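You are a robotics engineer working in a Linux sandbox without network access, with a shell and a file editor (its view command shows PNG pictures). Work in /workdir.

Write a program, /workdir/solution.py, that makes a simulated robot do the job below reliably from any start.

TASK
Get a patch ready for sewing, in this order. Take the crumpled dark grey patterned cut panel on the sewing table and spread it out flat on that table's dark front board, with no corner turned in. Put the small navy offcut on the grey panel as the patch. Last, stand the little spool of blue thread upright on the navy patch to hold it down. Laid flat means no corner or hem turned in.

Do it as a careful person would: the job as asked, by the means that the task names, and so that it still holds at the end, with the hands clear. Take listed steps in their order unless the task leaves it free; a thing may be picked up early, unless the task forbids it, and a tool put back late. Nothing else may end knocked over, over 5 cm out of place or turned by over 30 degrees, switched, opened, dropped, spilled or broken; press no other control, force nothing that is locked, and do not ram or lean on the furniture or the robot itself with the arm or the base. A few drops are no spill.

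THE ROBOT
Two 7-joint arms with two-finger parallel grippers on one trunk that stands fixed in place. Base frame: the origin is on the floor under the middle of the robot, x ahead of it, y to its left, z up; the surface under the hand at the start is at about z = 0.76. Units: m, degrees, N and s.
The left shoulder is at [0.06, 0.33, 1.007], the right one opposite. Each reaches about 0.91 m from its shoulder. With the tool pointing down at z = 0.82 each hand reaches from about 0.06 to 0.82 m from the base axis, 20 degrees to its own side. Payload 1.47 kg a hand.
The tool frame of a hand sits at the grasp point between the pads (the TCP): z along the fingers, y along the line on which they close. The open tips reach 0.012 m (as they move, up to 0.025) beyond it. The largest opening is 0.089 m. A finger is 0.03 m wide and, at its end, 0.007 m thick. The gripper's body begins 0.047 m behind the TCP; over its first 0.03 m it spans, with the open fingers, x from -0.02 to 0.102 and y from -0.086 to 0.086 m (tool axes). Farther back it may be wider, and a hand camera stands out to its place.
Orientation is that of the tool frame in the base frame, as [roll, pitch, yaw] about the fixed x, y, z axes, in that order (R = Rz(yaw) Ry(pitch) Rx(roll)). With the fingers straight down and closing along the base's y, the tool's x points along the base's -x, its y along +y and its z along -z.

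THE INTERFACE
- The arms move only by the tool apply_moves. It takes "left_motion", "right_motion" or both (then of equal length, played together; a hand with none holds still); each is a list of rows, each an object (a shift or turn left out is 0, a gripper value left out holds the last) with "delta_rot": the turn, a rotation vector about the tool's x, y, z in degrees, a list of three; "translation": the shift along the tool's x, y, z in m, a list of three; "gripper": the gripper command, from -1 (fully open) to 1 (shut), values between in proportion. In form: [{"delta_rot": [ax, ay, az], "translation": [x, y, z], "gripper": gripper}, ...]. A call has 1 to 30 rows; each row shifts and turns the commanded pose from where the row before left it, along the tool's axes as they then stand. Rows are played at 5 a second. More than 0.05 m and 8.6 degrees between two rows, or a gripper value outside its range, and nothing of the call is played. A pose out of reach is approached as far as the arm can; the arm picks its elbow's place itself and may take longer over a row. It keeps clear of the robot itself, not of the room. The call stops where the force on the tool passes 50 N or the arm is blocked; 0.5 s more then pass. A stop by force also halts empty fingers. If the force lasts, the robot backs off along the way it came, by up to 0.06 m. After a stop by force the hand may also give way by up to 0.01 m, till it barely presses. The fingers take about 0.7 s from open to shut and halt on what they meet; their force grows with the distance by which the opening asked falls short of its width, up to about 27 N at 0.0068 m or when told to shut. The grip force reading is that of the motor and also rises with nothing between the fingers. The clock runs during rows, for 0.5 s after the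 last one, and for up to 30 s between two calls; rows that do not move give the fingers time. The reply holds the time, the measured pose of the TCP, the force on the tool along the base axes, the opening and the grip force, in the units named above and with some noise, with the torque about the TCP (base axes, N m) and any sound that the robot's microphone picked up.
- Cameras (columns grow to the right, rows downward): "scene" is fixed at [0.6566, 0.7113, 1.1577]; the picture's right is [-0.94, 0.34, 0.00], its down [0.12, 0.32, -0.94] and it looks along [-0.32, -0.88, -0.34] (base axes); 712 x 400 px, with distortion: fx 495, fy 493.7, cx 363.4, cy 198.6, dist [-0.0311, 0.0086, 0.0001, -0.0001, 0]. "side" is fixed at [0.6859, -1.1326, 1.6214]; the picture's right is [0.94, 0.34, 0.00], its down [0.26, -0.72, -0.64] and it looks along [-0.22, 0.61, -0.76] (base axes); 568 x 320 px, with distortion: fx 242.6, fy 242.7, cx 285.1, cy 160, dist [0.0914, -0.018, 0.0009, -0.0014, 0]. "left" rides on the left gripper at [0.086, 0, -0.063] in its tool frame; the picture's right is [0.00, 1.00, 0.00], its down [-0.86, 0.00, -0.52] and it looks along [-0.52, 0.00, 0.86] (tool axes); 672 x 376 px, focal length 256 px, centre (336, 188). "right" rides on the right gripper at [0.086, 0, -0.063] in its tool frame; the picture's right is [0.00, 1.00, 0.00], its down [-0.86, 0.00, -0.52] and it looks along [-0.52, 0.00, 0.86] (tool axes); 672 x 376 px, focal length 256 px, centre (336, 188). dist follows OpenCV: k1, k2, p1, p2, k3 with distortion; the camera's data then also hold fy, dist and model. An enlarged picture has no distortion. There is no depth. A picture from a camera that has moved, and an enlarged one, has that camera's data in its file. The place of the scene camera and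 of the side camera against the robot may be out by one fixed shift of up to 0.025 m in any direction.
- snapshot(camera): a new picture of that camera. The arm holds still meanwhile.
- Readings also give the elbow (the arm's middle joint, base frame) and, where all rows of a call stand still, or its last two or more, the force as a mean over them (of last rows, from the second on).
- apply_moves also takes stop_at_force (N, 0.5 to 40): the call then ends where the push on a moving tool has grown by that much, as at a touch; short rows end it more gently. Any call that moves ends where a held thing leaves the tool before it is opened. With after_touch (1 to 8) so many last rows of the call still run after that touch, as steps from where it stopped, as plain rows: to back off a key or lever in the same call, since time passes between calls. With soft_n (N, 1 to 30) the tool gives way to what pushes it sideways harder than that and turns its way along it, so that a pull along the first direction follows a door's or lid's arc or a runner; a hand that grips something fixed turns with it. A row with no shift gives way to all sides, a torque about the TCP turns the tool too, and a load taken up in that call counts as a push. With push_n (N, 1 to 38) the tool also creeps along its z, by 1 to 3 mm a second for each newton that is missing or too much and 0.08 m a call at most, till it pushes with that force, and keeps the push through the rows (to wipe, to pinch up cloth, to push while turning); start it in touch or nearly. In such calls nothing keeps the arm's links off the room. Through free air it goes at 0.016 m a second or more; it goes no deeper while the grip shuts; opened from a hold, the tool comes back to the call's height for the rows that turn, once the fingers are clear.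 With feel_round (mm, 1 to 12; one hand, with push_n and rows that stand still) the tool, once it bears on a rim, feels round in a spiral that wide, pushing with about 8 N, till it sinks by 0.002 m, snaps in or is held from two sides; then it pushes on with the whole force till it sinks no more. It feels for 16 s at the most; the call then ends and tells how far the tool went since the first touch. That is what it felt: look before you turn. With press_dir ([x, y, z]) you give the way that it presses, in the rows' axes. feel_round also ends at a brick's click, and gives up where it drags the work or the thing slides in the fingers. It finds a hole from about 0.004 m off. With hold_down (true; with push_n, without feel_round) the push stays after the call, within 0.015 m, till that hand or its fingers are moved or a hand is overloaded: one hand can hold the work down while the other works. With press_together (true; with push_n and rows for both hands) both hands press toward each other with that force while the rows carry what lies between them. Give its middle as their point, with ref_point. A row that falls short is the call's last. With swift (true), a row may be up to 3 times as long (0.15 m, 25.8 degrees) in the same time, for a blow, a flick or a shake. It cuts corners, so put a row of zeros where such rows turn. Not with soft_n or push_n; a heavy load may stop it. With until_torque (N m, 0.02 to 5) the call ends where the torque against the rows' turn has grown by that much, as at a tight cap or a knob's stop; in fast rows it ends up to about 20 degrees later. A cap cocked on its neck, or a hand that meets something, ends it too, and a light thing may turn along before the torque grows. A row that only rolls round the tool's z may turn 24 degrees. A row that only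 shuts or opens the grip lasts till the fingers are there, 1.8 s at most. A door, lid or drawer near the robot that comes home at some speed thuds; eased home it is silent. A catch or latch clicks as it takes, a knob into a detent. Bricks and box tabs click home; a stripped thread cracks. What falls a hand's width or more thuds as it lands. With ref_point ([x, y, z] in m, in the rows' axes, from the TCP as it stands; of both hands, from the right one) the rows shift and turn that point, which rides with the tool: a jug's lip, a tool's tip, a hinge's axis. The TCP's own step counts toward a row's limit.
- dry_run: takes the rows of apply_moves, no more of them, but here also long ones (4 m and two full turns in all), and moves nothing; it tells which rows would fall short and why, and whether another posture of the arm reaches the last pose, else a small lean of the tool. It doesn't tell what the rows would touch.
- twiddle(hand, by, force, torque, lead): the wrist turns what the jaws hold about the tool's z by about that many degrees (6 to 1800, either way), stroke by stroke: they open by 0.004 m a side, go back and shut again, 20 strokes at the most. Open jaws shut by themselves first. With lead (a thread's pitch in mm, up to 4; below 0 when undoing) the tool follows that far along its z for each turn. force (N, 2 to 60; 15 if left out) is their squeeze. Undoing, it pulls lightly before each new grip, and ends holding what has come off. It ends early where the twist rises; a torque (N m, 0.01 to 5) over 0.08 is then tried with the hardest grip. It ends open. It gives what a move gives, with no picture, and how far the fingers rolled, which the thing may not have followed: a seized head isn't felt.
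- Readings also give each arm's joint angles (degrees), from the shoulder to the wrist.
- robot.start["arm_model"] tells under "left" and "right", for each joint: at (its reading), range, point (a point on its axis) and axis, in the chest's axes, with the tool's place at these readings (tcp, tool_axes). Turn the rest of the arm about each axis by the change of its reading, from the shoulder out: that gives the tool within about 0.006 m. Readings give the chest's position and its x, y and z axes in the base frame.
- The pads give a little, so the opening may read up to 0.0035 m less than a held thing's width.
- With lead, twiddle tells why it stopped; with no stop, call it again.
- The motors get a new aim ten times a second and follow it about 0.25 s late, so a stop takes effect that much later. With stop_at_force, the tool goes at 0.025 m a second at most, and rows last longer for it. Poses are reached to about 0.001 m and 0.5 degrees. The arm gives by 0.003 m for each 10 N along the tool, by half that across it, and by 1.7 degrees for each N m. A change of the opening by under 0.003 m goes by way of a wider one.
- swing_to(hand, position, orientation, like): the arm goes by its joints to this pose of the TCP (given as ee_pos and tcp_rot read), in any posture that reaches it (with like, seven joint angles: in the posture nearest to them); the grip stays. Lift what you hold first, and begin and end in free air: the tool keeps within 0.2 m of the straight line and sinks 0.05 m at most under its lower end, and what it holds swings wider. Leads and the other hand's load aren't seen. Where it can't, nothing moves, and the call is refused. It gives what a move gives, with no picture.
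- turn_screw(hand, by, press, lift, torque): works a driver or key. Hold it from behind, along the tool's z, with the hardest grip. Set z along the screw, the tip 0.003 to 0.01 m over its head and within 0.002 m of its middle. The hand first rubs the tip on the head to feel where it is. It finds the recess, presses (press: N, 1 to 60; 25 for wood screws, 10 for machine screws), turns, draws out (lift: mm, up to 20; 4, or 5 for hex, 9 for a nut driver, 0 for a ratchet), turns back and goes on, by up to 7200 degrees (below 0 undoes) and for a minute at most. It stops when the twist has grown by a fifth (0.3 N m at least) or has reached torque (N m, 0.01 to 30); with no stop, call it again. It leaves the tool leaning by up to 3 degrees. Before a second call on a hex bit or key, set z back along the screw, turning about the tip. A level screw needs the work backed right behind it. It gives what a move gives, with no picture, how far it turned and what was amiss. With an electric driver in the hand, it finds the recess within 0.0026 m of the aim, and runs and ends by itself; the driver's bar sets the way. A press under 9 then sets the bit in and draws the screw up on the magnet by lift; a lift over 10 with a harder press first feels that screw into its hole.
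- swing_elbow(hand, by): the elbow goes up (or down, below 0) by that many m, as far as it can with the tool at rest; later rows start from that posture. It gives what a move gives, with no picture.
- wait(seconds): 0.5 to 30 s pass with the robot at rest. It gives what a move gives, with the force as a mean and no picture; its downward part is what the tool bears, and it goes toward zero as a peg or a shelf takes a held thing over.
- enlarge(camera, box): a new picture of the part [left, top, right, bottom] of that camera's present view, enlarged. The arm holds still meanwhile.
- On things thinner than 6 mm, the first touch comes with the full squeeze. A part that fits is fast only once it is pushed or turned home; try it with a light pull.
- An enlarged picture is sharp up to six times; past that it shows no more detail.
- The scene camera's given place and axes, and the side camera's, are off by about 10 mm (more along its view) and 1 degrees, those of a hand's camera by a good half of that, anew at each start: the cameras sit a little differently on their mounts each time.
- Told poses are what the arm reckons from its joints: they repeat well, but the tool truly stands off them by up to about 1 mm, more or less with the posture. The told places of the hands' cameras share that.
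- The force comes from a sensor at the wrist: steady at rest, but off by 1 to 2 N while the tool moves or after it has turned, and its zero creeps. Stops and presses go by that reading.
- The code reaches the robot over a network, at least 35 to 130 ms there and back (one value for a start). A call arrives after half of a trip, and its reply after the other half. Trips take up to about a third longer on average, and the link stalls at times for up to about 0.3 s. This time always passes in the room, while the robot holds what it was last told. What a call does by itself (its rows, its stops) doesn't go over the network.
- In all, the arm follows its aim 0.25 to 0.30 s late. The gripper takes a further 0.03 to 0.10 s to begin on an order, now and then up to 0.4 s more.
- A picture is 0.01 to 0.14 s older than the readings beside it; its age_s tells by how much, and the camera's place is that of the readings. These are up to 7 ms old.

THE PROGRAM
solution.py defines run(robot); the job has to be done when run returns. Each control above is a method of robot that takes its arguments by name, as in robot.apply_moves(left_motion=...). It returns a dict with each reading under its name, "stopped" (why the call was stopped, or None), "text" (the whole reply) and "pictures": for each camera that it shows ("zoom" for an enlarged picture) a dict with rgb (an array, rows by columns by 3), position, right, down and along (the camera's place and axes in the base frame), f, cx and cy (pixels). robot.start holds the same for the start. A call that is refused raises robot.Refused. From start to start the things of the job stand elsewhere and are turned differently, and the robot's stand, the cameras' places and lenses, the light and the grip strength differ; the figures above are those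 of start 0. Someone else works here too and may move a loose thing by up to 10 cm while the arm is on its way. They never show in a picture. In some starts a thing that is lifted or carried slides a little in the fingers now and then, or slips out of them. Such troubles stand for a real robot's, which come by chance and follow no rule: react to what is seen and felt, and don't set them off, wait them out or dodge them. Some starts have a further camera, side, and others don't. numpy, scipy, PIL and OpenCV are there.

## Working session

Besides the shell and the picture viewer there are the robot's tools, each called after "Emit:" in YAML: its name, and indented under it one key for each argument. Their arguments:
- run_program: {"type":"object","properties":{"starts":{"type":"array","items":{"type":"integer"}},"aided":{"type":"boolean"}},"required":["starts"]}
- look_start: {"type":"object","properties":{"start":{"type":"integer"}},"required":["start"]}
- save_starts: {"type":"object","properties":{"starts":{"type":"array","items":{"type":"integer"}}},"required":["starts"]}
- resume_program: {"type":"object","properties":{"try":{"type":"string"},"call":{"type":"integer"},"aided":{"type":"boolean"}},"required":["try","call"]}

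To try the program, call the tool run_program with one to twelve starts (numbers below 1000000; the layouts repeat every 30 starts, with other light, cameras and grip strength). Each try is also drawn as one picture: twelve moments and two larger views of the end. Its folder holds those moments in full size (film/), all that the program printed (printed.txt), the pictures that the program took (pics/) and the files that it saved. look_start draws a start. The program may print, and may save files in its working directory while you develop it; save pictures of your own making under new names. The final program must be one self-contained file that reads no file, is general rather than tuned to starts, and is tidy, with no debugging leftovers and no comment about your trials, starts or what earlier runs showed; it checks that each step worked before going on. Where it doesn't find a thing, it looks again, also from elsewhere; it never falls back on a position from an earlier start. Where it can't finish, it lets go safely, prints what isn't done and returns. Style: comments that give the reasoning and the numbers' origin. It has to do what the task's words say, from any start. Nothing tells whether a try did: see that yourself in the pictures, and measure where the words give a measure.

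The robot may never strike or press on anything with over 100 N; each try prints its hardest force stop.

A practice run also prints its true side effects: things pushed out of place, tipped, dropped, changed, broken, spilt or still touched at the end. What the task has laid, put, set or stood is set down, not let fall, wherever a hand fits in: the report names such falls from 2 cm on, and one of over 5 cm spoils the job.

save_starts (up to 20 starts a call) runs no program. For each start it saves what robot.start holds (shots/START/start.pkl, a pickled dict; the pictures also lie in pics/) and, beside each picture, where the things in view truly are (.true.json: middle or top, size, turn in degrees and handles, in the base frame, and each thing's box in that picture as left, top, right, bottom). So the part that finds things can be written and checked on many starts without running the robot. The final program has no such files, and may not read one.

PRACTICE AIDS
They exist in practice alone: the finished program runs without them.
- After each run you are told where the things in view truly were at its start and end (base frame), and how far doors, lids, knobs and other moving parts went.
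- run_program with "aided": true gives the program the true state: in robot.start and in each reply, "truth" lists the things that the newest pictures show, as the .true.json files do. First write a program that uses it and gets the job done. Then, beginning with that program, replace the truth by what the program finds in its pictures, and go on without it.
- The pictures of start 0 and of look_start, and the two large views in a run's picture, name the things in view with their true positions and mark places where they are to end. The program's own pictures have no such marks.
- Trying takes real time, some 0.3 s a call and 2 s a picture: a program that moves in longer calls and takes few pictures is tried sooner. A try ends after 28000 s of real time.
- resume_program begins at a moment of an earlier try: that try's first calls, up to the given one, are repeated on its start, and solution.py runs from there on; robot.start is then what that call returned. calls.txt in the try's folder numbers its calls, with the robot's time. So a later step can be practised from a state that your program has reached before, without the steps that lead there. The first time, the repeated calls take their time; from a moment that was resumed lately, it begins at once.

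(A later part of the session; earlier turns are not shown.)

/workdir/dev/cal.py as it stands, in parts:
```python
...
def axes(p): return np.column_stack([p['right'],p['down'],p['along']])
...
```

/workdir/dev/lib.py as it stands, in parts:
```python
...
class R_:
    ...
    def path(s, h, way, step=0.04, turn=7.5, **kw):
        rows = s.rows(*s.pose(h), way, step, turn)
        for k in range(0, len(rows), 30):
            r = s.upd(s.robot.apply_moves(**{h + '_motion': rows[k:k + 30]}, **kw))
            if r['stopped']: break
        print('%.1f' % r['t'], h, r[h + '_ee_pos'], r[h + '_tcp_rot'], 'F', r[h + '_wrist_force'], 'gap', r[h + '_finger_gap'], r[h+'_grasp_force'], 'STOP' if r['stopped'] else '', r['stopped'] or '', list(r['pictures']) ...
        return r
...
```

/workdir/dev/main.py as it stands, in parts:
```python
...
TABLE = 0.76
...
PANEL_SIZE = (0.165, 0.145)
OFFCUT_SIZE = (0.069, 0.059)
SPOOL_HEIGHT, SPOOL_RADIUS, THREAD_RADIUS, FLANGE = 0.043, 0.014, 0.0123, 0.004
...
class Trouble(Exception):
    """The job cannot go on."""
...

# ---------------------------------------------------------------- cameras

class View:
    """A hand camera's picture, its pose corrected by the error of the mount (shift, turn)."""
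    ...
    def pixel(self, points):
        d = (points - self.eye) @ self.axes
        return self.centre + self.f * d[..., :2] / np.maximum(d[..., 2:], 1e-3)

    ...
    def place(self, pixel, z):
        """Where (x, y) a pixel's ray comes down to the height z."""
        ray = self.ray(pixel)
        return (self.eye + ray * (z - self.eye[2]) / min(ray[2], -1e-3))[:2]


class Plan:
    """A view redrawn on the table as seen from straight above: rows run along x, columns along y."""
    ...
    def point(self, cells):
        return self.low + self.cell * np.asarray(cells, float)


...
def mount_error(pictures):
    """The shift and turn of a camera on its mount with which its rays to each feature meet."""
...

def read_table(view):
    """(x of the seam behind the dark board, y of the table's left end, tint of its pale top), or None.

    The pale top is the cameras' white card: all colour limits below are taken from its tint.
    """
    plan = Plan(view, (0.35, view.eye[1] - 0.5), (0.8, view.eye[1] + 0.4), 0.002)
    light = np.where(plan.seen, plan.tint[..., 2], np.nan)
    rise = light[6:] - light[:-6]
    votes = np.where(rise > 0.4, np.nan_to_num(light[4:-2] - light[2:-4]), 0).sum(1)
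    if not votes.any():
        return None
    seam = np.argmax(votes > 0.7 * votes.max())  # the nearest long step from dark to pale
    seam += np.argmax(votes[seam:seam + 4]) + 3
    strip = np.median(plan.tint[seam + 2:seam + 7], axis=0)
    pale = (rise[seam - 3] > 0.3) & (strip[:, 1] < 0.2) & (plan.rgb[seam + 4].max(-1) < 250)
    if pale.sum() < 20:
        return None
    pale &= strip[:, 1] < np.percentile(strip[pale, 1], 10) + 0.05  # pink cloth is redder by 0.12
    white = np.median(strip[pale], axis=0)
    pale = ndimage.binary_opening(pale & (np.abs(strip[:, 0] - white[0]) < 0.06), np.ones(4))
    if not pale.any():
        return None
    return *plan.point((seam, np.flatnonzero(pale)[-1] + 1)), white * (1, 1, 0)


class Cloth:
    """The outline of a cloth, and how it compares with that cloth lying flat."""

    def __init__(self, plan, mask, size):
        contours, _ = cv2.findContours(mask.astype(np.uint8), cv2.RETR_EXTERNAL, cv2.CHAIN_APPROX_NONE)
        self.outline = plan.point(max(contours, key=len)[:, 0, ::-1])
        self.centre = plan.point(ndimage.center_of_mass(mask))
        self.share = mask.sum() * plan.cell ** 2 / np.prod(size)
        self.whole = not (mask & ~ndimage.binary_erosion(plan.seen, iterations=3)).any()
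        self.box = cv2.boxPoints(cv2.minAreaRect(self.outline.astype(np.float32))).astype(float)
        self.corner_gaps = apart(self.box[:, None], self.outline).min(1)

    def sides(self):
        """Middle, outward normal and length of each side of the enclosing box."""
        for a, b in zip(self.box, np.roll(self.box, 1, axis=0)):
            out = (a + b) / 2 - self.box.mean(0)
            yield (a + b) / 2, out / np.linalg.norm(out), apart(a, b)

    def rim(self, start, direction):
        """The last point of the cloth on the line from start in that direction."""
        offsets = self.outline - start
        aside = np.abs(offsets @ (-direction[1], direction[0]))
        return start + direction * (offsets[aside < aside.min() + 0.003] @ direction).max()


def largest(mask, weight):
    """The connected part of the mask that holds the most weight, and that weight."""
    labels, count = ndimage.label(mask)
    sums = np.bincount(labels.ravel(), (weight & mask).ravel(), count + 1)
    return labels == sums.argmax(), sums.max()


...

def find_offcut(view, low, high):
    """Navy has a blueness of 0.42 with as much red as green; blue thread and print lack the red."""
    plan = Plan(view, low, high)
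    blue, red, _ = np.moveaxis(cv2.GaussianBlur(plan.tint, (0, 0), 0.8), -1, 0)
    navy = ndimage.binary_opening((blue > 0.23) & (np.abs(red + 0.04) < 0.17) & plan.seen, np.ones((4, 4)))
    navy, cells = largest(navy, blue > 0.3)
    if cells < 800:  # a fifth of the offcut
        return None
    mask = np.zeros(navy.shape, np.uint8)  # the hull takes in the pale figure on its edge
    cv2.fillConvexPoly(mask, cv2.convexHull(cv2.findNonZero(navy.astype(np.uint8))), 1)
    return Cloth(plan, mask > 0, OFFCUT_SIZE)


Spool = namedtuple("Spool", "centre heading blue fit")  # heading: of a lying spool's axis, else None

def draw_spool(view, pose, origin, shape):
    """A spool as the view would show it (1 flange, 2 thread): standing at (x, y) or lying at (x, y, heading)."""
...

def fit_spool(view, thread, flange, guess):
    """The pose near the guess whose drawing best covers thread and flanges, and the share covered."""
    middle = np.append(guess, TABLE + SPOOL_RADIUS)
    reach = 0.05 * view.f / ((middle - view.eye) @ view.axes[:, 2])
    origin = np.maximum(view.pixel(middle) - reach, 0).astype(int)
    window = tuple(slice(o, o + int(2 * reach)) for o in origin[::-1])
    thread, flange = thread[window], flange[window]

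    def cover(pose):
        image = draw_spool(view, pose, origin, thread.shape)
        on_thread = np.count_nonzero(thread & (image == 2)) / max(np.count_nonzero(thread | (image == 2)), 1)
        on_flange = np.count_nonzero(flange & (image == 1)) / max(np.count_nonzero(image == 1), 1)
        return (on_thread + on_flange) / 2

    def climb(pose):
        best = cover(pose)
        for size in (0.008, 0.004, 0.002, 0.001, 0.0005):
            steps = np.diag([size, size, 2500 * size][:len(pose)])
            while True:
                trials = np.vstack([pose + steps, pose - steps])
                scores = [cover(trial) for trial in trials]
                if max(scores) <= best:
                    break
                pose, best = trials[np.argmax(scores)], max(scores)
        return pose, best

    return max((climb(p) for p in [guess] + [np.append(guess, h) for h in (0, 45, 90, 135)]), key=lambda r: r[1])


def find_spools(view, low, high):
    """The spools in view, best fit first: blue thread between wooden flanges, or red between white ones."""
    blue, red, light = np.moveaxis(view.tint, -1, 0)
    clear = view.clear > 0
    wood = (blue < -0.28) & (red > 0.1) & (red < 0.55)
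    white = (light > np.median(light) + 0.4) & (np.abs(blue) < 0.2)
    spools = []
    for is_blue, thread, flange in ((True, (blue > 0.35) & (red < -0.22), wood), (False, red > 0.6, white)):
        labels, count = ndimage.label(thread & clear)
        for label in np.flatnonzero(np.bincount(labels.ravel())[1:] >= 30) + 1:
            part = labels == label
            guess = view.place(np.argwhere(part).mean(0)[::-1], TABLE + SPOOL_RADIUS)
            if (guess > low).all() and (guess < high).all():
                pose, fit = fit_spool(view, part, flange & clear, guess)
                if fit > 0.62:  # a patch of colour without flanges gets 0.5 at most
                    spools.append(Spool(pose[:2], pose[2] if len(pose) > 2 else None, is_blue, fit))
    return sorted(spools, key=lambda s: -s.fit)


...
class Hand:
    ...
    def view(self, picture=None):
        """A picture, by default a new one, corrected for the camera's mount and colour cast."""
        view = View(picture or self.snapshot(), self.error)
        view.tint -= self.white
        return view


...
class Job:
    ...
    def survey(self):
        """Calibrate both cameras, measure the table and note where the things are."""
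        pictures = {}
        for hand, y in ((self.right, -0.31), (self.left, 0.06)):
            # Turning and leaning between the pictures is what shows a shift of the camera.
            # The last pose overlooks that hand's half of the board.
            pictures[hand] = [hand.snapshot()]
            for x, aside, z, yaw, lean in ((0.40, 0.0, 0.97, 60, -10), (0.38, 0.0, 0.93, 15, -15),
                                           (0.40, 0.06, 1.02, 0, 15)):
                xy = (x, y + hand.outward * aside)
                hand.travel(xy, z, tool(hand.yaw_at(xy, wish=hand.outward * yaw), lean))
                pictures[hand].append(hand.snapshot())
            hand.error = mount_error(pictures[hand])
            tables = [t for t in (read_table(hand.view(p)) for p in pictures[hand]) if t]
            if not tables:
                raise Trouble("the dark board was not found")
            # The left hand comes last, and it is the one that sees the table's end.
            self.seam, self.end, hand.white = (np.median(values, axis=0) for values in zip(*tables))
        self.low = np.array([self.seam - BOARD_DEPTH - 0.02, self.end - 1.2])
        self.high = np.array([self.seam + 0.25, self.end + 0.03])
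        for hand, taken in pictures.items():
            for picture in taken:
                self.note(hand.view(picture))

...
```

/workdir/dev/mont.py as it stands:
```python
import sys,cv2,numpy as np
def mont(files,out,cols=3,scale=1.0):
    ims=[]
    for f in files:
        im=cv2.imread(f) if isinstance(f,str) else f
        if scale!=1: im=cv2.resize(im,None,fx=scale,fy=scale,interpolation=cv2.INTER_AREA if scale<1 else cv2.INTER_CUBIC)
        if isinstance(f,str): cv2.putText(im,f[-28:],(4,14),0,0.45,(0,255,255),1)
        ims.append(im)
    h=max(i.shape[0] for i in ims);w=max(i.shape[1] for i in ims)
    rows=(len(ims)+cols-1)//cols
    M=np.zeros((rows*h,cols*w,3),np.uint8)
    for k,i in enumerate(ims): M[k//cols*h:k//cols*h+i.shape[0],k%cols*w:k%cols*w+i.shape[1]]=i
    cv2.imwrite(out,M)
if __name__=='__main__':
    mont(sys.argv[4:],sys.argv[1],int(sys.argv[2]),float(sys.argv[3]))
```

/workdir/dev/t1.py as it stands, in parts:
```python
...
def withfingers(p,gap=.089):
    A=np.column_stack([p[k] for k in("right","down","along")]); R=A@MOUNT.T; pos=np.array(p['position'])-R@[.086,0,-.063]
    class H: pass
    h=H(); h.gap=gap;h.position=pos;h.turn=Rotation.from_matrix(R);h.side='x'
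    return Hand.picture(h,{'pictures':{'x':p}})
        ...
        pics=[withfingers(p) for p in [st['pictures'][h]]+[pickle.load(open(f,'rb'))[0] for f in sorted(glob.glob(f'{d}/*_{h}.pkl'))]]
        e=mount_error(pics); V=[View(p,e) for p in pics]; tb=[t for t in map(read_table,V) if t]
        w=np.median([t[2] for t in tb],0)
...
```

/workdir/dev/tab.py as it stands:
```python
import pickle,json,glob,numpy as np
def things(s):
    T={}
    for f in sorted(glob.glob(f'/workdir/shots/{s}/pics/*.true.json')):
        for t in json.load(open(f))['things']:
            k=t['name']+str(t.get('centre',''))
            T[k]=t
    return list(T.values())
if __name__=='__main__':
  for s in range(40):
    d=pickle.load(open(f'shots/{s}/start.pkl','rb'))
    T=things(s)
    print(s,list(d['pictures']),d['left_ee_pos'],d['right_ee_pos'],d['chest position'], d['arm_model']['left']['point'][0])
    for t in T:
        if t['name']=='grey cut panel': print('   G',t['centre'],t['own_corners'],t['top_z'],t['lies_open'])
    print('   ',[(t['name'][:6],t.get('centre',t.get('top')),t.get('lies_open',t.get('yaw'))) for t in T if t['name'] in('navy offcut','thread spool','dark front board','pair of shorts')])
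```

```bash
cd /workdir; cat > dev/t2.py <<'E'
import sys; sys.path.insert(0,'/workdir/dev')
from t1 import *
from mont import mont
ims=[];rows=[]
for d in sorted(glob.glob('runs/008*')):
    st=pickle.load(open(d+'/start.pkl','rb')); T=things(int(d.split('start')[1])); sp=[t for t in T if t['name']=='thread spool']
    o=np.array([t['centre'] for t in T if t['name']=='grey cut panel'][0][:2])-[.582,.131]
    for h in('left','right'):
        pics=[withfingers(p) for p in [st['pictures'][h]]+[pickle.load(open(f,'rb'))[0] for f in sorted(glob.glob(f'{d}/*_{h}.pkl'))]]
        e=mount_error(pics); V=[View(p,e) for p in pics]; w=read_table(V[0])[2]
        for v in V:
            v.tint-=w
            for t in sp:
                if t['yaw']==-90: continue
                u=v.pixel(np.array(t['centre'])).astype(int)
                if not(15<u[0]<657 and 15<u[1]<300): continue
                lab=draw_spool(v,np.array(t['centre'][:2]),np.zeros(2),v.clear.shape)
                er=lambda m:ndimage.binary_erosion(m,iterations=2)
                a,b=v.tint[er(lab==1)],v.tint[er(lab==2)]
                print(d[-7:],h[0],'wood',np.median(a,0)*100,'thread',np.median(b,0)*100 if len(b) else None,len(b),'medlight %.2f'%np.median(v.tint[...,2]))
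                blue,red,light=np.moveaxis(v.tint,-1,0)
                M=np.dstack([(blue>.35)&(red<-.22),(blue<-.28)&(red>.1)&(red<.55),cv2.Canny(lab*100,50,50)>0]).astype(np.uint8)*255
                f=lambda I:cv2.resize(cv2.getRectSubPix(I,(80,80),(float(u[0]),float(u[1]))),None,fx=1.5,fy=1.5,interpolation=0)
                ims.append(np.hstack([f(v.rgb[...,::-1].astype(np.uint8).copy()),f(M)]))
mont(ims,'/tmp/m.png',6)
E
python3 dev/t2.py
```

```text
start10 l wood [-34.9  21.6 512.1] thread [ 36.9  -3.8 379. ] 43 medlight 4.38
start10 r wood [-42.5  23.7 501. ] thread [ 88.8 -53.9 399.2] 373 medlight 4.29
start10 r wood [-42.7  23.8 495.9] thread [ 89.  -56.1 394.4] 550 medlight 4.26
start14 l wood [-39.   23.3 504.1] thread [ 24.6   6.5 421.6] 18 medlight 4.36
start17 r wood [-40.4  22.6 501.5] thread [ 82.7 -45.3 387.7] 96 medlight 4.18
start17 r wood [-40.6  22.3 504.7] thread [ 85.9 -49.2 384.7] 241 medlight 4.30
start17 r wood [-41.7  24.6 466.6] thread [ 79.9 -45.3 348.7] 141 medlight 4.08
start17 r wood [-41.5  24.6 465.9] thread [ 77.9 -43.  339. ] 640 medlight 4.14
start19 l wood [-45.1  24.2 500.5] thread [ 71.3 -33.9 420.5] 58 medlight 4.39
start19 l wood [-47.3  24.7 489.9] thread [ 89.2 -56.7 413.6] 267 medlight 4.26
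start19 l wood [-45.   24.2 499.6] thread [ 58.9 -21.4 419.4] 69 medlight 4.40
start19 l wood [-46.5  24.8 498. ] thread [-19.   17.5 501.4] 14 medlight 4.50
start19 r wood [-44.7  23.6 492.5] thread [ 90.3 -55.8 412.8] 291 medlight 4.19
start26 l wood [-39.6  23.  505.8] thread [ 81.8 -45.6 385.9] 303 medlight 4.40
start26 r wood [-39.   22.6 503.4] thread [ 30.6   3.2 431.3] 12 medlight 4.16
start26 r wood [-45.   26.1 457.3] thread [ 80.9 -45.1 373.8] 266 medlight 4.39
start26 r wood [-38.2  22.3 512.4] thread None 0 medlight 4.21
start26 r wood [-39.   22.6 509.9] thread [ 49.9 -14.2 392.4] 217 medlight 4.17
_start3 l wood [-40.   23.1 504. ] thread [ 82.9 -46.7 365.3] 184 medlight 4.31
_start3 l wood [-40.5  23.2 507.8] thread [ 81.6 -47.6 358.9] 361 medlight 4.32
_start3 r wood [-40.7  22.9 500.1] thread [ 33.8   2.7 405.7] 37 medlight 4.21
_start3 r wood [-42.5  23.6 494.5] thread None 0 medlight 4.25
_start3 r wood [-40.5  22.9 505.4] thread [ 15.5  10.9 420.1] 25 medlight 4.19
_start3 r wood [-42.3  23.7 499.3] thread [ 71.3 -33.1 382.1] 510 medlight 4.15
```

View /tmp/m.png

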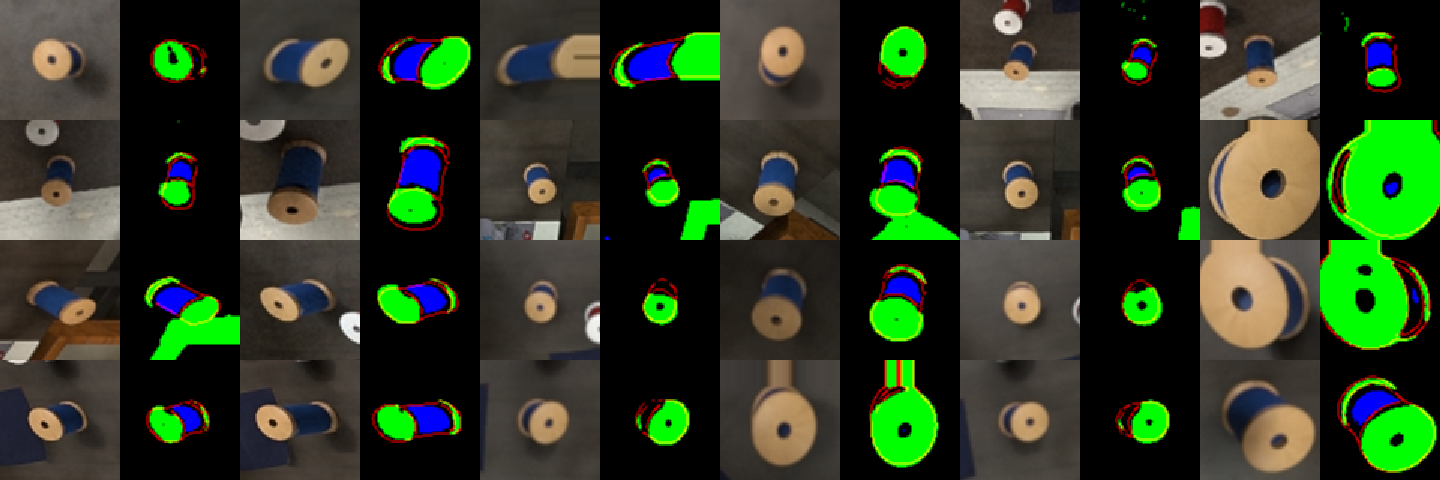

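```bash
cd /workdir; cat > dev/ed.py <<'E'
import re
P='/workdir/dev/main.py'
def sub(old,new,n=1):
    s=open(P).read(); assert s.count(old)==n,(s.count(old),old); open(P,'w').write(s.replace(old,new))
def between(a,b,new):
    s=open(P).read(); i=s.index(a); j=s.index(b,i+1); open(P,'w').write(s[:i]+new+s[j:])
E
cat > /tmp/p.py <<'E'
import sys; sys.path.insert(0,'/workdir/dev')
from ed import *
between('def read_table','class Cloth','''def find_seam(view):
    """The x at which the dark board meets the table's pale top: the longest step from dark to pale."""
    plan = Plan(view, (0.35, view.eye[1] - 0.5), (0.8, view.eye[1] + 0.2), 0.002)
    light = np.where(plan.seen, plan.tint[..., 2], np.nan)
    votes = np.where(light[6:] - light[:-6] > 0.4, np.nan_to_num(light[4:-2] - light[2:-4]), 0).sum(1)
    return plan.point((votes.argmax() + 3, 0))[0] if votes.max() > 20 else None


def read_pale_top(views, seam):
    """The tint of the pale top just behind the seam, and the y at which it ends on the left.

    This top is the cameras' white card: all colour limits below are counted from its tint.
    """
    plans = [Plan(v, (seam - 0.06, -0.9), (seam + 0.018, 0.6), 0.002) for v in views]
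    seen = np.array([p.seen.all(0) & (p.rgb[-3].max(-1) < 250) for p in plans])
    strips = np.array([np.median(p.tint[-6:], axis=0) for p in plans])
    pale = seen & (strips[..., 2] > np.array([p.tint[0, :, 2] for p in plans]) + 0.5)
    if pale.sum() < 30:
        raise Trouble("the table's pale top was not found")
    cool = strips[..., 0] - strips[..., 1]  # pink cloth, wood and the next table are all warmer
    white = np.median(strips[pale & (cool > np.percentile(cool[pale], 90) - 0.05)], axis=0)
    pale &= np.abs(strips - white)[..., :2].max(-1) < 0.05
    top = ndimage.binary_opening(2 * pale.sum(0) > seen.sum(0), np.ones(4))
    return white * (1, 1, 0), plans[0].point((0, len(top) - top[::-1].argmax()))[1]


''')
between('def largest','def find_offcut','''def parts(mask, least):
    """The connected parts of a mask with at least so many cells, the largest first."""
    labels, _ = ndimage.label(mask)
    sizes = np.bincount(labels.ravel())
    return (labels == n for n in np.argsort(-sizes) if n and sizes[n] >= least)


def find_panel(view, low, high):
    """The panel's grey has a blueness of 0.10, the board -0.11 and its sheen 0; red figures tell it from steel."""
    plan = Plan(view, low, high)
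    blue, red, _ = np.moveaxis(cv2.GaussianBlur(plan.tint, (0, 0), 1.5), -1, 0)
    figures = (red > 0.25) & (blue > -0.7 * red)
    cloth = ndimage.binary_fill_holes(((blue > 0.06) | figures) & plan.seen)
    for core in parts(ndimage.binary_opening(cloth, iterations=3), 2500):  # a tenth of the panel
        if np.median(blue[core]) < 0.2 and figures[core].sum() > 30:
            # The rim is the sharpest change of colour within 6 mm of that core.
            seeds = np.where(ndimage.binary_dilation(core, iterations=6), 0, 1).astype(np.int32)
            seeds[ndimage.binary_erosion(core, iterations=2)] = 2
            colour = cv2.GaussianBlur(plan.tint, (0, 0), 0.8) * (250, 100, 80) + (128, 100, -220)
            inside = cv2.watershed(np.clip(colour, 0, 255).astype(np.uint8), seeds) == 2
            return Cloth(plan, ndimage.binary_dilation(inside, np.ones((2, 2))), PANEL_SIZE)
    return None


''')
between('    navy, cells = largest','Spool = named','''    for part in parts(navy, 800):  # a fifth of the offcut
        if np.median(blue[part]) > 0.3:
            hull = np.zeros(navy.shape, np.uint8)  # takes in the pale figure on the offcut's edge
            cv2.fillConvexPoly(hull, cv2.convexHull(cv2.findNonZero(part.astype(np.uint8))), 1)
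            return Cloth(plan, hull > 0, OFFCUT_SIZE)
    return None


''')
between('def fit_spool','    def climb','''def fit_spool(view, blob, thread, flange, guess):
    """The pose near the guess whose drawing covers the blob and lies on the right colours, and how well."""
    middle = np.append(guess, TABLE + SPOOL_RADIUS)
    reach = 0.06 * view.f / ((middle - view.eye) @ view.axes[:, 2])
    origin = np.maximum(view.pixel(middle) - reach, 0).astype(int)
    window = tuple(slice(o, o + int(2 * reach)) for o in origin[::-1])
    size, blob, thread, flange = np.count_nonzero(blob), blob[window], thread[window], flange[window]

    def cover(pose):
        image = draw_spool(view, pose, origin, blob.shape)
        on_flange = np.count_nonzero(flange & (image == 1))
        matched = on_flange + np.count_nonzero(thread & (image == 2))
        union = np.count_nonzero(image) + size - np.count_nonzero(image[blob])
        return matched / union * np.sqrt(on_flange / max(np.count_nonzero(image == 1), 1))

''')
between('    clear = view.clear > 0\n','# -----------------------------------','''    wood = (blue < -0.28) & (red > 0.1) & (red < 0.4)
    white = (light > np.percentile(light, 30) + 0.5) & (np.abs(blue) < 0.2) & (red < 0.25)
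    spools = []
    # The search starts from plain thread colour, or from a flange, which hides the thread from above.
    # Blur pales the thread's rim, so the fit itself takes a laxer limit.
    for is_blue, plain, thread, flange in ((True, (blue > 0.35) & (red < -0.22), blue > 0.1, wood),
                                           (False, red > 0.6, red > 0.25, white)):
        for seeds, height in ((plain, SPOOL_RADIUS), (flange, SPOOL_HEIGHT)):
            for blob in parts(seeds & (view.clear > 0), 30):
                pixels = np.argwhere(blob)[:, ::-1]
                guess = view.place(pixels.mean(0), TABLE + height)
                width = 2 * SPOOL_RADIUS * view.f / ((np.append(guess, TABLE + height) - view.eye) @ view.axes[:, 2])
                cut_off = pixels.min() < 3 or (pixels.max(0) + 3 >= blob.shape[::-1]).any()
                if cut_off or (guess < low).any() or (guess > high).any() or not 0.15 < len(pixels) / width ** 2 < 2.5:
                    continue
                pose, fit = fit_spool(view, blob, thread, flange, guess)
                if fit > 0.6:
                    spools.append(Spool(pose[:2], pose[2] if len(pose) > 2 else None, is_blue, fit))
    return sorted(spools, key=lambda s: -s.fit)


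''')
between('            tables = [t for','        self.low = np','''        seams = [seam for seam in (find_seam(self.right.view(p)) for p in pictures[self.right]) if seam]
        if not seams:
            raise Trouble("the dark board was not found")
        self.seam = np.median(seams)
        self.right.white, _ = read_pale_top([self.right.view(p) for p in pictures[self.right]], self.seam)
        self.left.white, self.end = read_pale_top([self.left.view(p) for p in pictures[self.left]], self.seam)
''')
s=open('/workdir/dev/t1.py').read()
i=s.index("; tb=[t for"); j=s.index("        for v in V:")
s=s[:i]+'''
        if h=='right': seams=np.array([find_seam(v) or np.nan for v in V]); seam=np.nanmedian(seams)
        w,end=read_pale_top(V,seam)
        print(d[-7:],h[0],'seam',(seams-o[0])*1000,'end %.3f'%(end-o[1]),'w',w*100)
'''+s[j:]
open('/workdir/dev/t1.py','w').write(s.replace("('left','right')","('right','left')"))
E
python3 /tmp/p.py; python3 dev/t1.py
```

```text
start10 r seam [504. 504. 504. 504.] end 0.214 w [-0.4 -6.5  0. ]
    0.5s  P0 [0. 0.] N1 [ 0.9 -0.7] 0.94 R [-0.7 -0.7] 0.83 B [1.3 2.4] 0.82 B [1.6 2.2] 0.79 R [-57.  -55.5] 0.67
    0.8s  N1 [ 1.2 -1. ] 0.97 R [ 0.1 -0.1] 0.89
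    0.7s  N1 [ 0.9 -0.2] 0.94 B [0.6 2.9] 0.83 R [0.1 1. ] 0.81
    0.2s  N1 [ 1.5 -0.6] 0.99 R [0.1 0.2] 0.88
start10 l seam [504. 504. 504. 504.] end 0.212 w [-7.8 -0.2  0. ]
    0.3s  P1 [-3. -3.] N0 [4.3 5.5] 0.61
    0.5s  P0 [-4. -3.] R LYING [226.6  31.5] 0.72 R LYING [211.7 -87.1] 0.62
    0.6s  P1 [-3. -3.] N0 [-1.2  0.2] 0.87 R [-2.  -2.6] 0.82 R LYING [293.3 166.5] 0.69
    0.3s  P1 [-2. -2.]
start14 r seam [504. 504. 504. 504.] end 0.206 w [-6.4 -1.4  0. ]
    0.6s  P1 [-3. -4.] N1 [-0.5 -1.2] 0.96 R LYING [245.  27.] 0.67
    0.4s  N0 [ 0.8 -1.8] 0.94
    0.6s  N1 [-0.2 -0.6] 0.98 R [-0.9 -0.3] 0.89 R [-1.3  0.1] 0.89 R [-0.9  0. ] 0.88 R [ -29.7 -137.2] 0.77
    0.4s  N1 [ 0.5 -0.7] 0.99 R [-0.5 -0.1] 0.91
start14 l seam [504. 504. 504. 504.] end 0.212 w [-6.8  0.6  0. ]
    0.4s  P1 [-2. -3.] N0 [14.3  9.4] 0.22
    0.4s  P0 [ 3. -3.]
    0.7s  P1 [-2. -3.] N0 [-0.9 -6. ] 0.94 R [-1.5 -4.4] 0.83 R [-1.2 -4.7] 0.82 R [ -12.6 -128.5] 0.80 B [-0.6 -0.6] 0.76
    0.4s  P1 [-1. -3.] R [236.4 -26.5] 0.60
start17 r seam [500. 500. 632. 502.] end 0.208 w [-8.   2.1  0. ]
    1.0s  P0 [ 0. -5.] N1 [-0.8 -1.5] 0.90 R [-1.3 -1.2] 0.91 R [-1.2 -1.3] 0.91 R [-1.3 -1.3] 0.89
    0.6s  N1 [-1.7 -0.7] 0.93 R [-2.4  0.3] 0.83 R [-2.   0.2] 0.82 B [-3.1 -0. ] 0.64 B [-2.8 -0.5] 0.64
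    0.5s  P0 [  1. -11.] N1 [-1.  -1.7] 0.92 R [-0.5 -2. ] 0.73 R [-0.9 -2.3] 0.73 B [-1.6 -2.4] 0.61 B [-2.9 -1.9] 0.61
    0.5s  N1 [-0.9 -1.4] 0.97 R [-1.9 -1. ] 0.75 R [-1.3 -1.1] 0.75 B [-2.4 -1.2] 0.66 B [-2.2 -0.6] 0.66
start17 l seam [500. 500. 632. 502.] end 0.210 w [-4.5 -0.3  0. ]
    0.3s  P1 [-4. -4.] N0 [0.5 4.7] 0.76
    0.4s  P1 [-10. -46.]
    0.8s  P0 [-6. -3.] N0 [ 0.4 14.2] 0.37
    0.7s  P1 [-4. -2.] R LYING [ 74.7 414.4] 0.72
start19 r seam [500. 500. 502. 500.] end 0.210 w [-12.5   4.4   0. ]
    0.6s  P0 [ 5. -4.] N1 [-1.  -0.5] 0.93 R [-0.6  0.3] 0.88 B [ 1.2 -0.3] 0.85
    0.5s  N1 [-1.2  0. ] 0.94
    0.6s  P0 [ -4. -38.] N1 [-0.9 -0.8] 0.94 R [-0.8  0.2] 0.91 R [-1.   0.6] 0.90 R [-0.5  0.2] 0.90
    0.3s  N1 [-0.9 -0.3] 0.98
start19 l seam [500. 500. 502. 500.] end 0.212 w [-4.4 -3.4  0. ]
    0.7s  P1 [ 6. -4.] N1 [ 0.7 -6. ] 0.93 R [ 0.2 -5.3] 0.88 R [ 0.7 -4.6] 0.86 R [ 0.8 -4.6] 0.85 B [ 6.2 -1.8] 0.75 B [ 4.9 -0. ] 0.71
    0.7s  P0 [ 6. -4.] B [ 3.2 -0.9] 0.86 B [ 4.4 -1.6] 0.80
    1.0s  P1 [ 3. -3.] N0 [ 1.8 -3.9] 0.86 R [ 0.4 -4.6] 0.85 R [ 0.4 -4.7] 0.84 B [ 4.2 -0.3] 0.77 B [ 4.4 -0.4] 0.72 R LYING [  63.3 -127.2] 0.62
    0.7s  P1 [ 2. -3.] R LYING [ 121.9 -126.6] 0.71
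start26 r seam [502. 504. 504. 504.] end 0.214 w [-4.3 -2.3  0. ]
    0.7s  P0 [ 0. -2.] N1 [ 1.5 -0.3] 0.91 R [1.5 0.6] 0.79 B [3.2 0.7] 0.63
    0.6s  N1 [ 1.6 -1.4] 0.95 R [ 1.2 -0.5] 0.88 R [ 1.1 -0.1] 0.88 B [ 0.3 -1.2] 0.81 B [ 0.5 -1.5] 0.78
    0.3s  N1 [1.2 0.3] 0.93 R [0.2 1.4] 0.81 B [2.7 1.6] 0.72
    0.2s  N1 [1.1 0. ] 0.98 R [-0.5  1.1] 0.87
start26 l seam [502. 504. 504. 504.] end 0.212 w [-3.3 -3.1  0. ]
    0.9s  P1 [-3. -2.] N1 [-1.4 -1.3] 0.93 R [-1.3 -0.6] 0.84 R [-1.4 -0.6] 0.84 B [-1.  -1.4] 0.82 B [-1.1 -1.2] 0.78
    0.4s  P0 [-3. -2.]
    0.7s  P0 [-3. -1.] N0 [-1.5 -2.6] 0.94 R LYING [203.3 322.8] 0.70 R LYING [-176.9  110.2] 0.69
    0.5s  P1 [-2. -1.] R [176.5 355.1] 0.65
_start3 r seam [504. 504. 504. 506.] end -0.010 w [-4.8 -2.2  0. ]
    0.4s  P1 [-2.  2.] N1 [0.5 0.1] 0.94 B [1.1 1.4] 0.69
    0.5s  N1 [ 0.7 -1.1] 0.96 R LYING [-137.9 -241.3] 0.78
    0.5s  N1 [0.8 0.1] 0.93 R [  6.3 -77.7] 0.85 R [-0.1  1.9] 0.79 B [1.  0.9] 0.68
    0.3s  N1 [ 1.6 -0.6] 0.99 B [0.7 1. ] 0.83 B [0.4 1. ] 0.83
_start3 l seam [504. 504. 504. 506.] end 0.212 w [-7.2  0.5  0. ]
    0.8s  P1 [ 1. -2.] N1 [-0.9 -1.4] 0.93 R [-1.3 -2. ] 0.86 R [-0.7 -0.8] 0.82 R [-0.7 -0.9] 0.81 B [-1.   0.1] 0.67 B [-0.3  0.1] 0.67
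    0.8s  P0 [-2. -2.]
    0.8s  P1 [-2. -2.] N0 [-0.3 -0.7] 0.89 R [135.1 469.1] 0.77 R [-1.  -0.3] 0.73 R [-0.9 -0. ] 0.73 B [-1.1 -0.4] 0.71 B [-1.  -0.5] 0.70
    0.7s  P1 [-2. -1.] R [133.2 318.2] 0.84 R [112.8 308.2] 0.64
```

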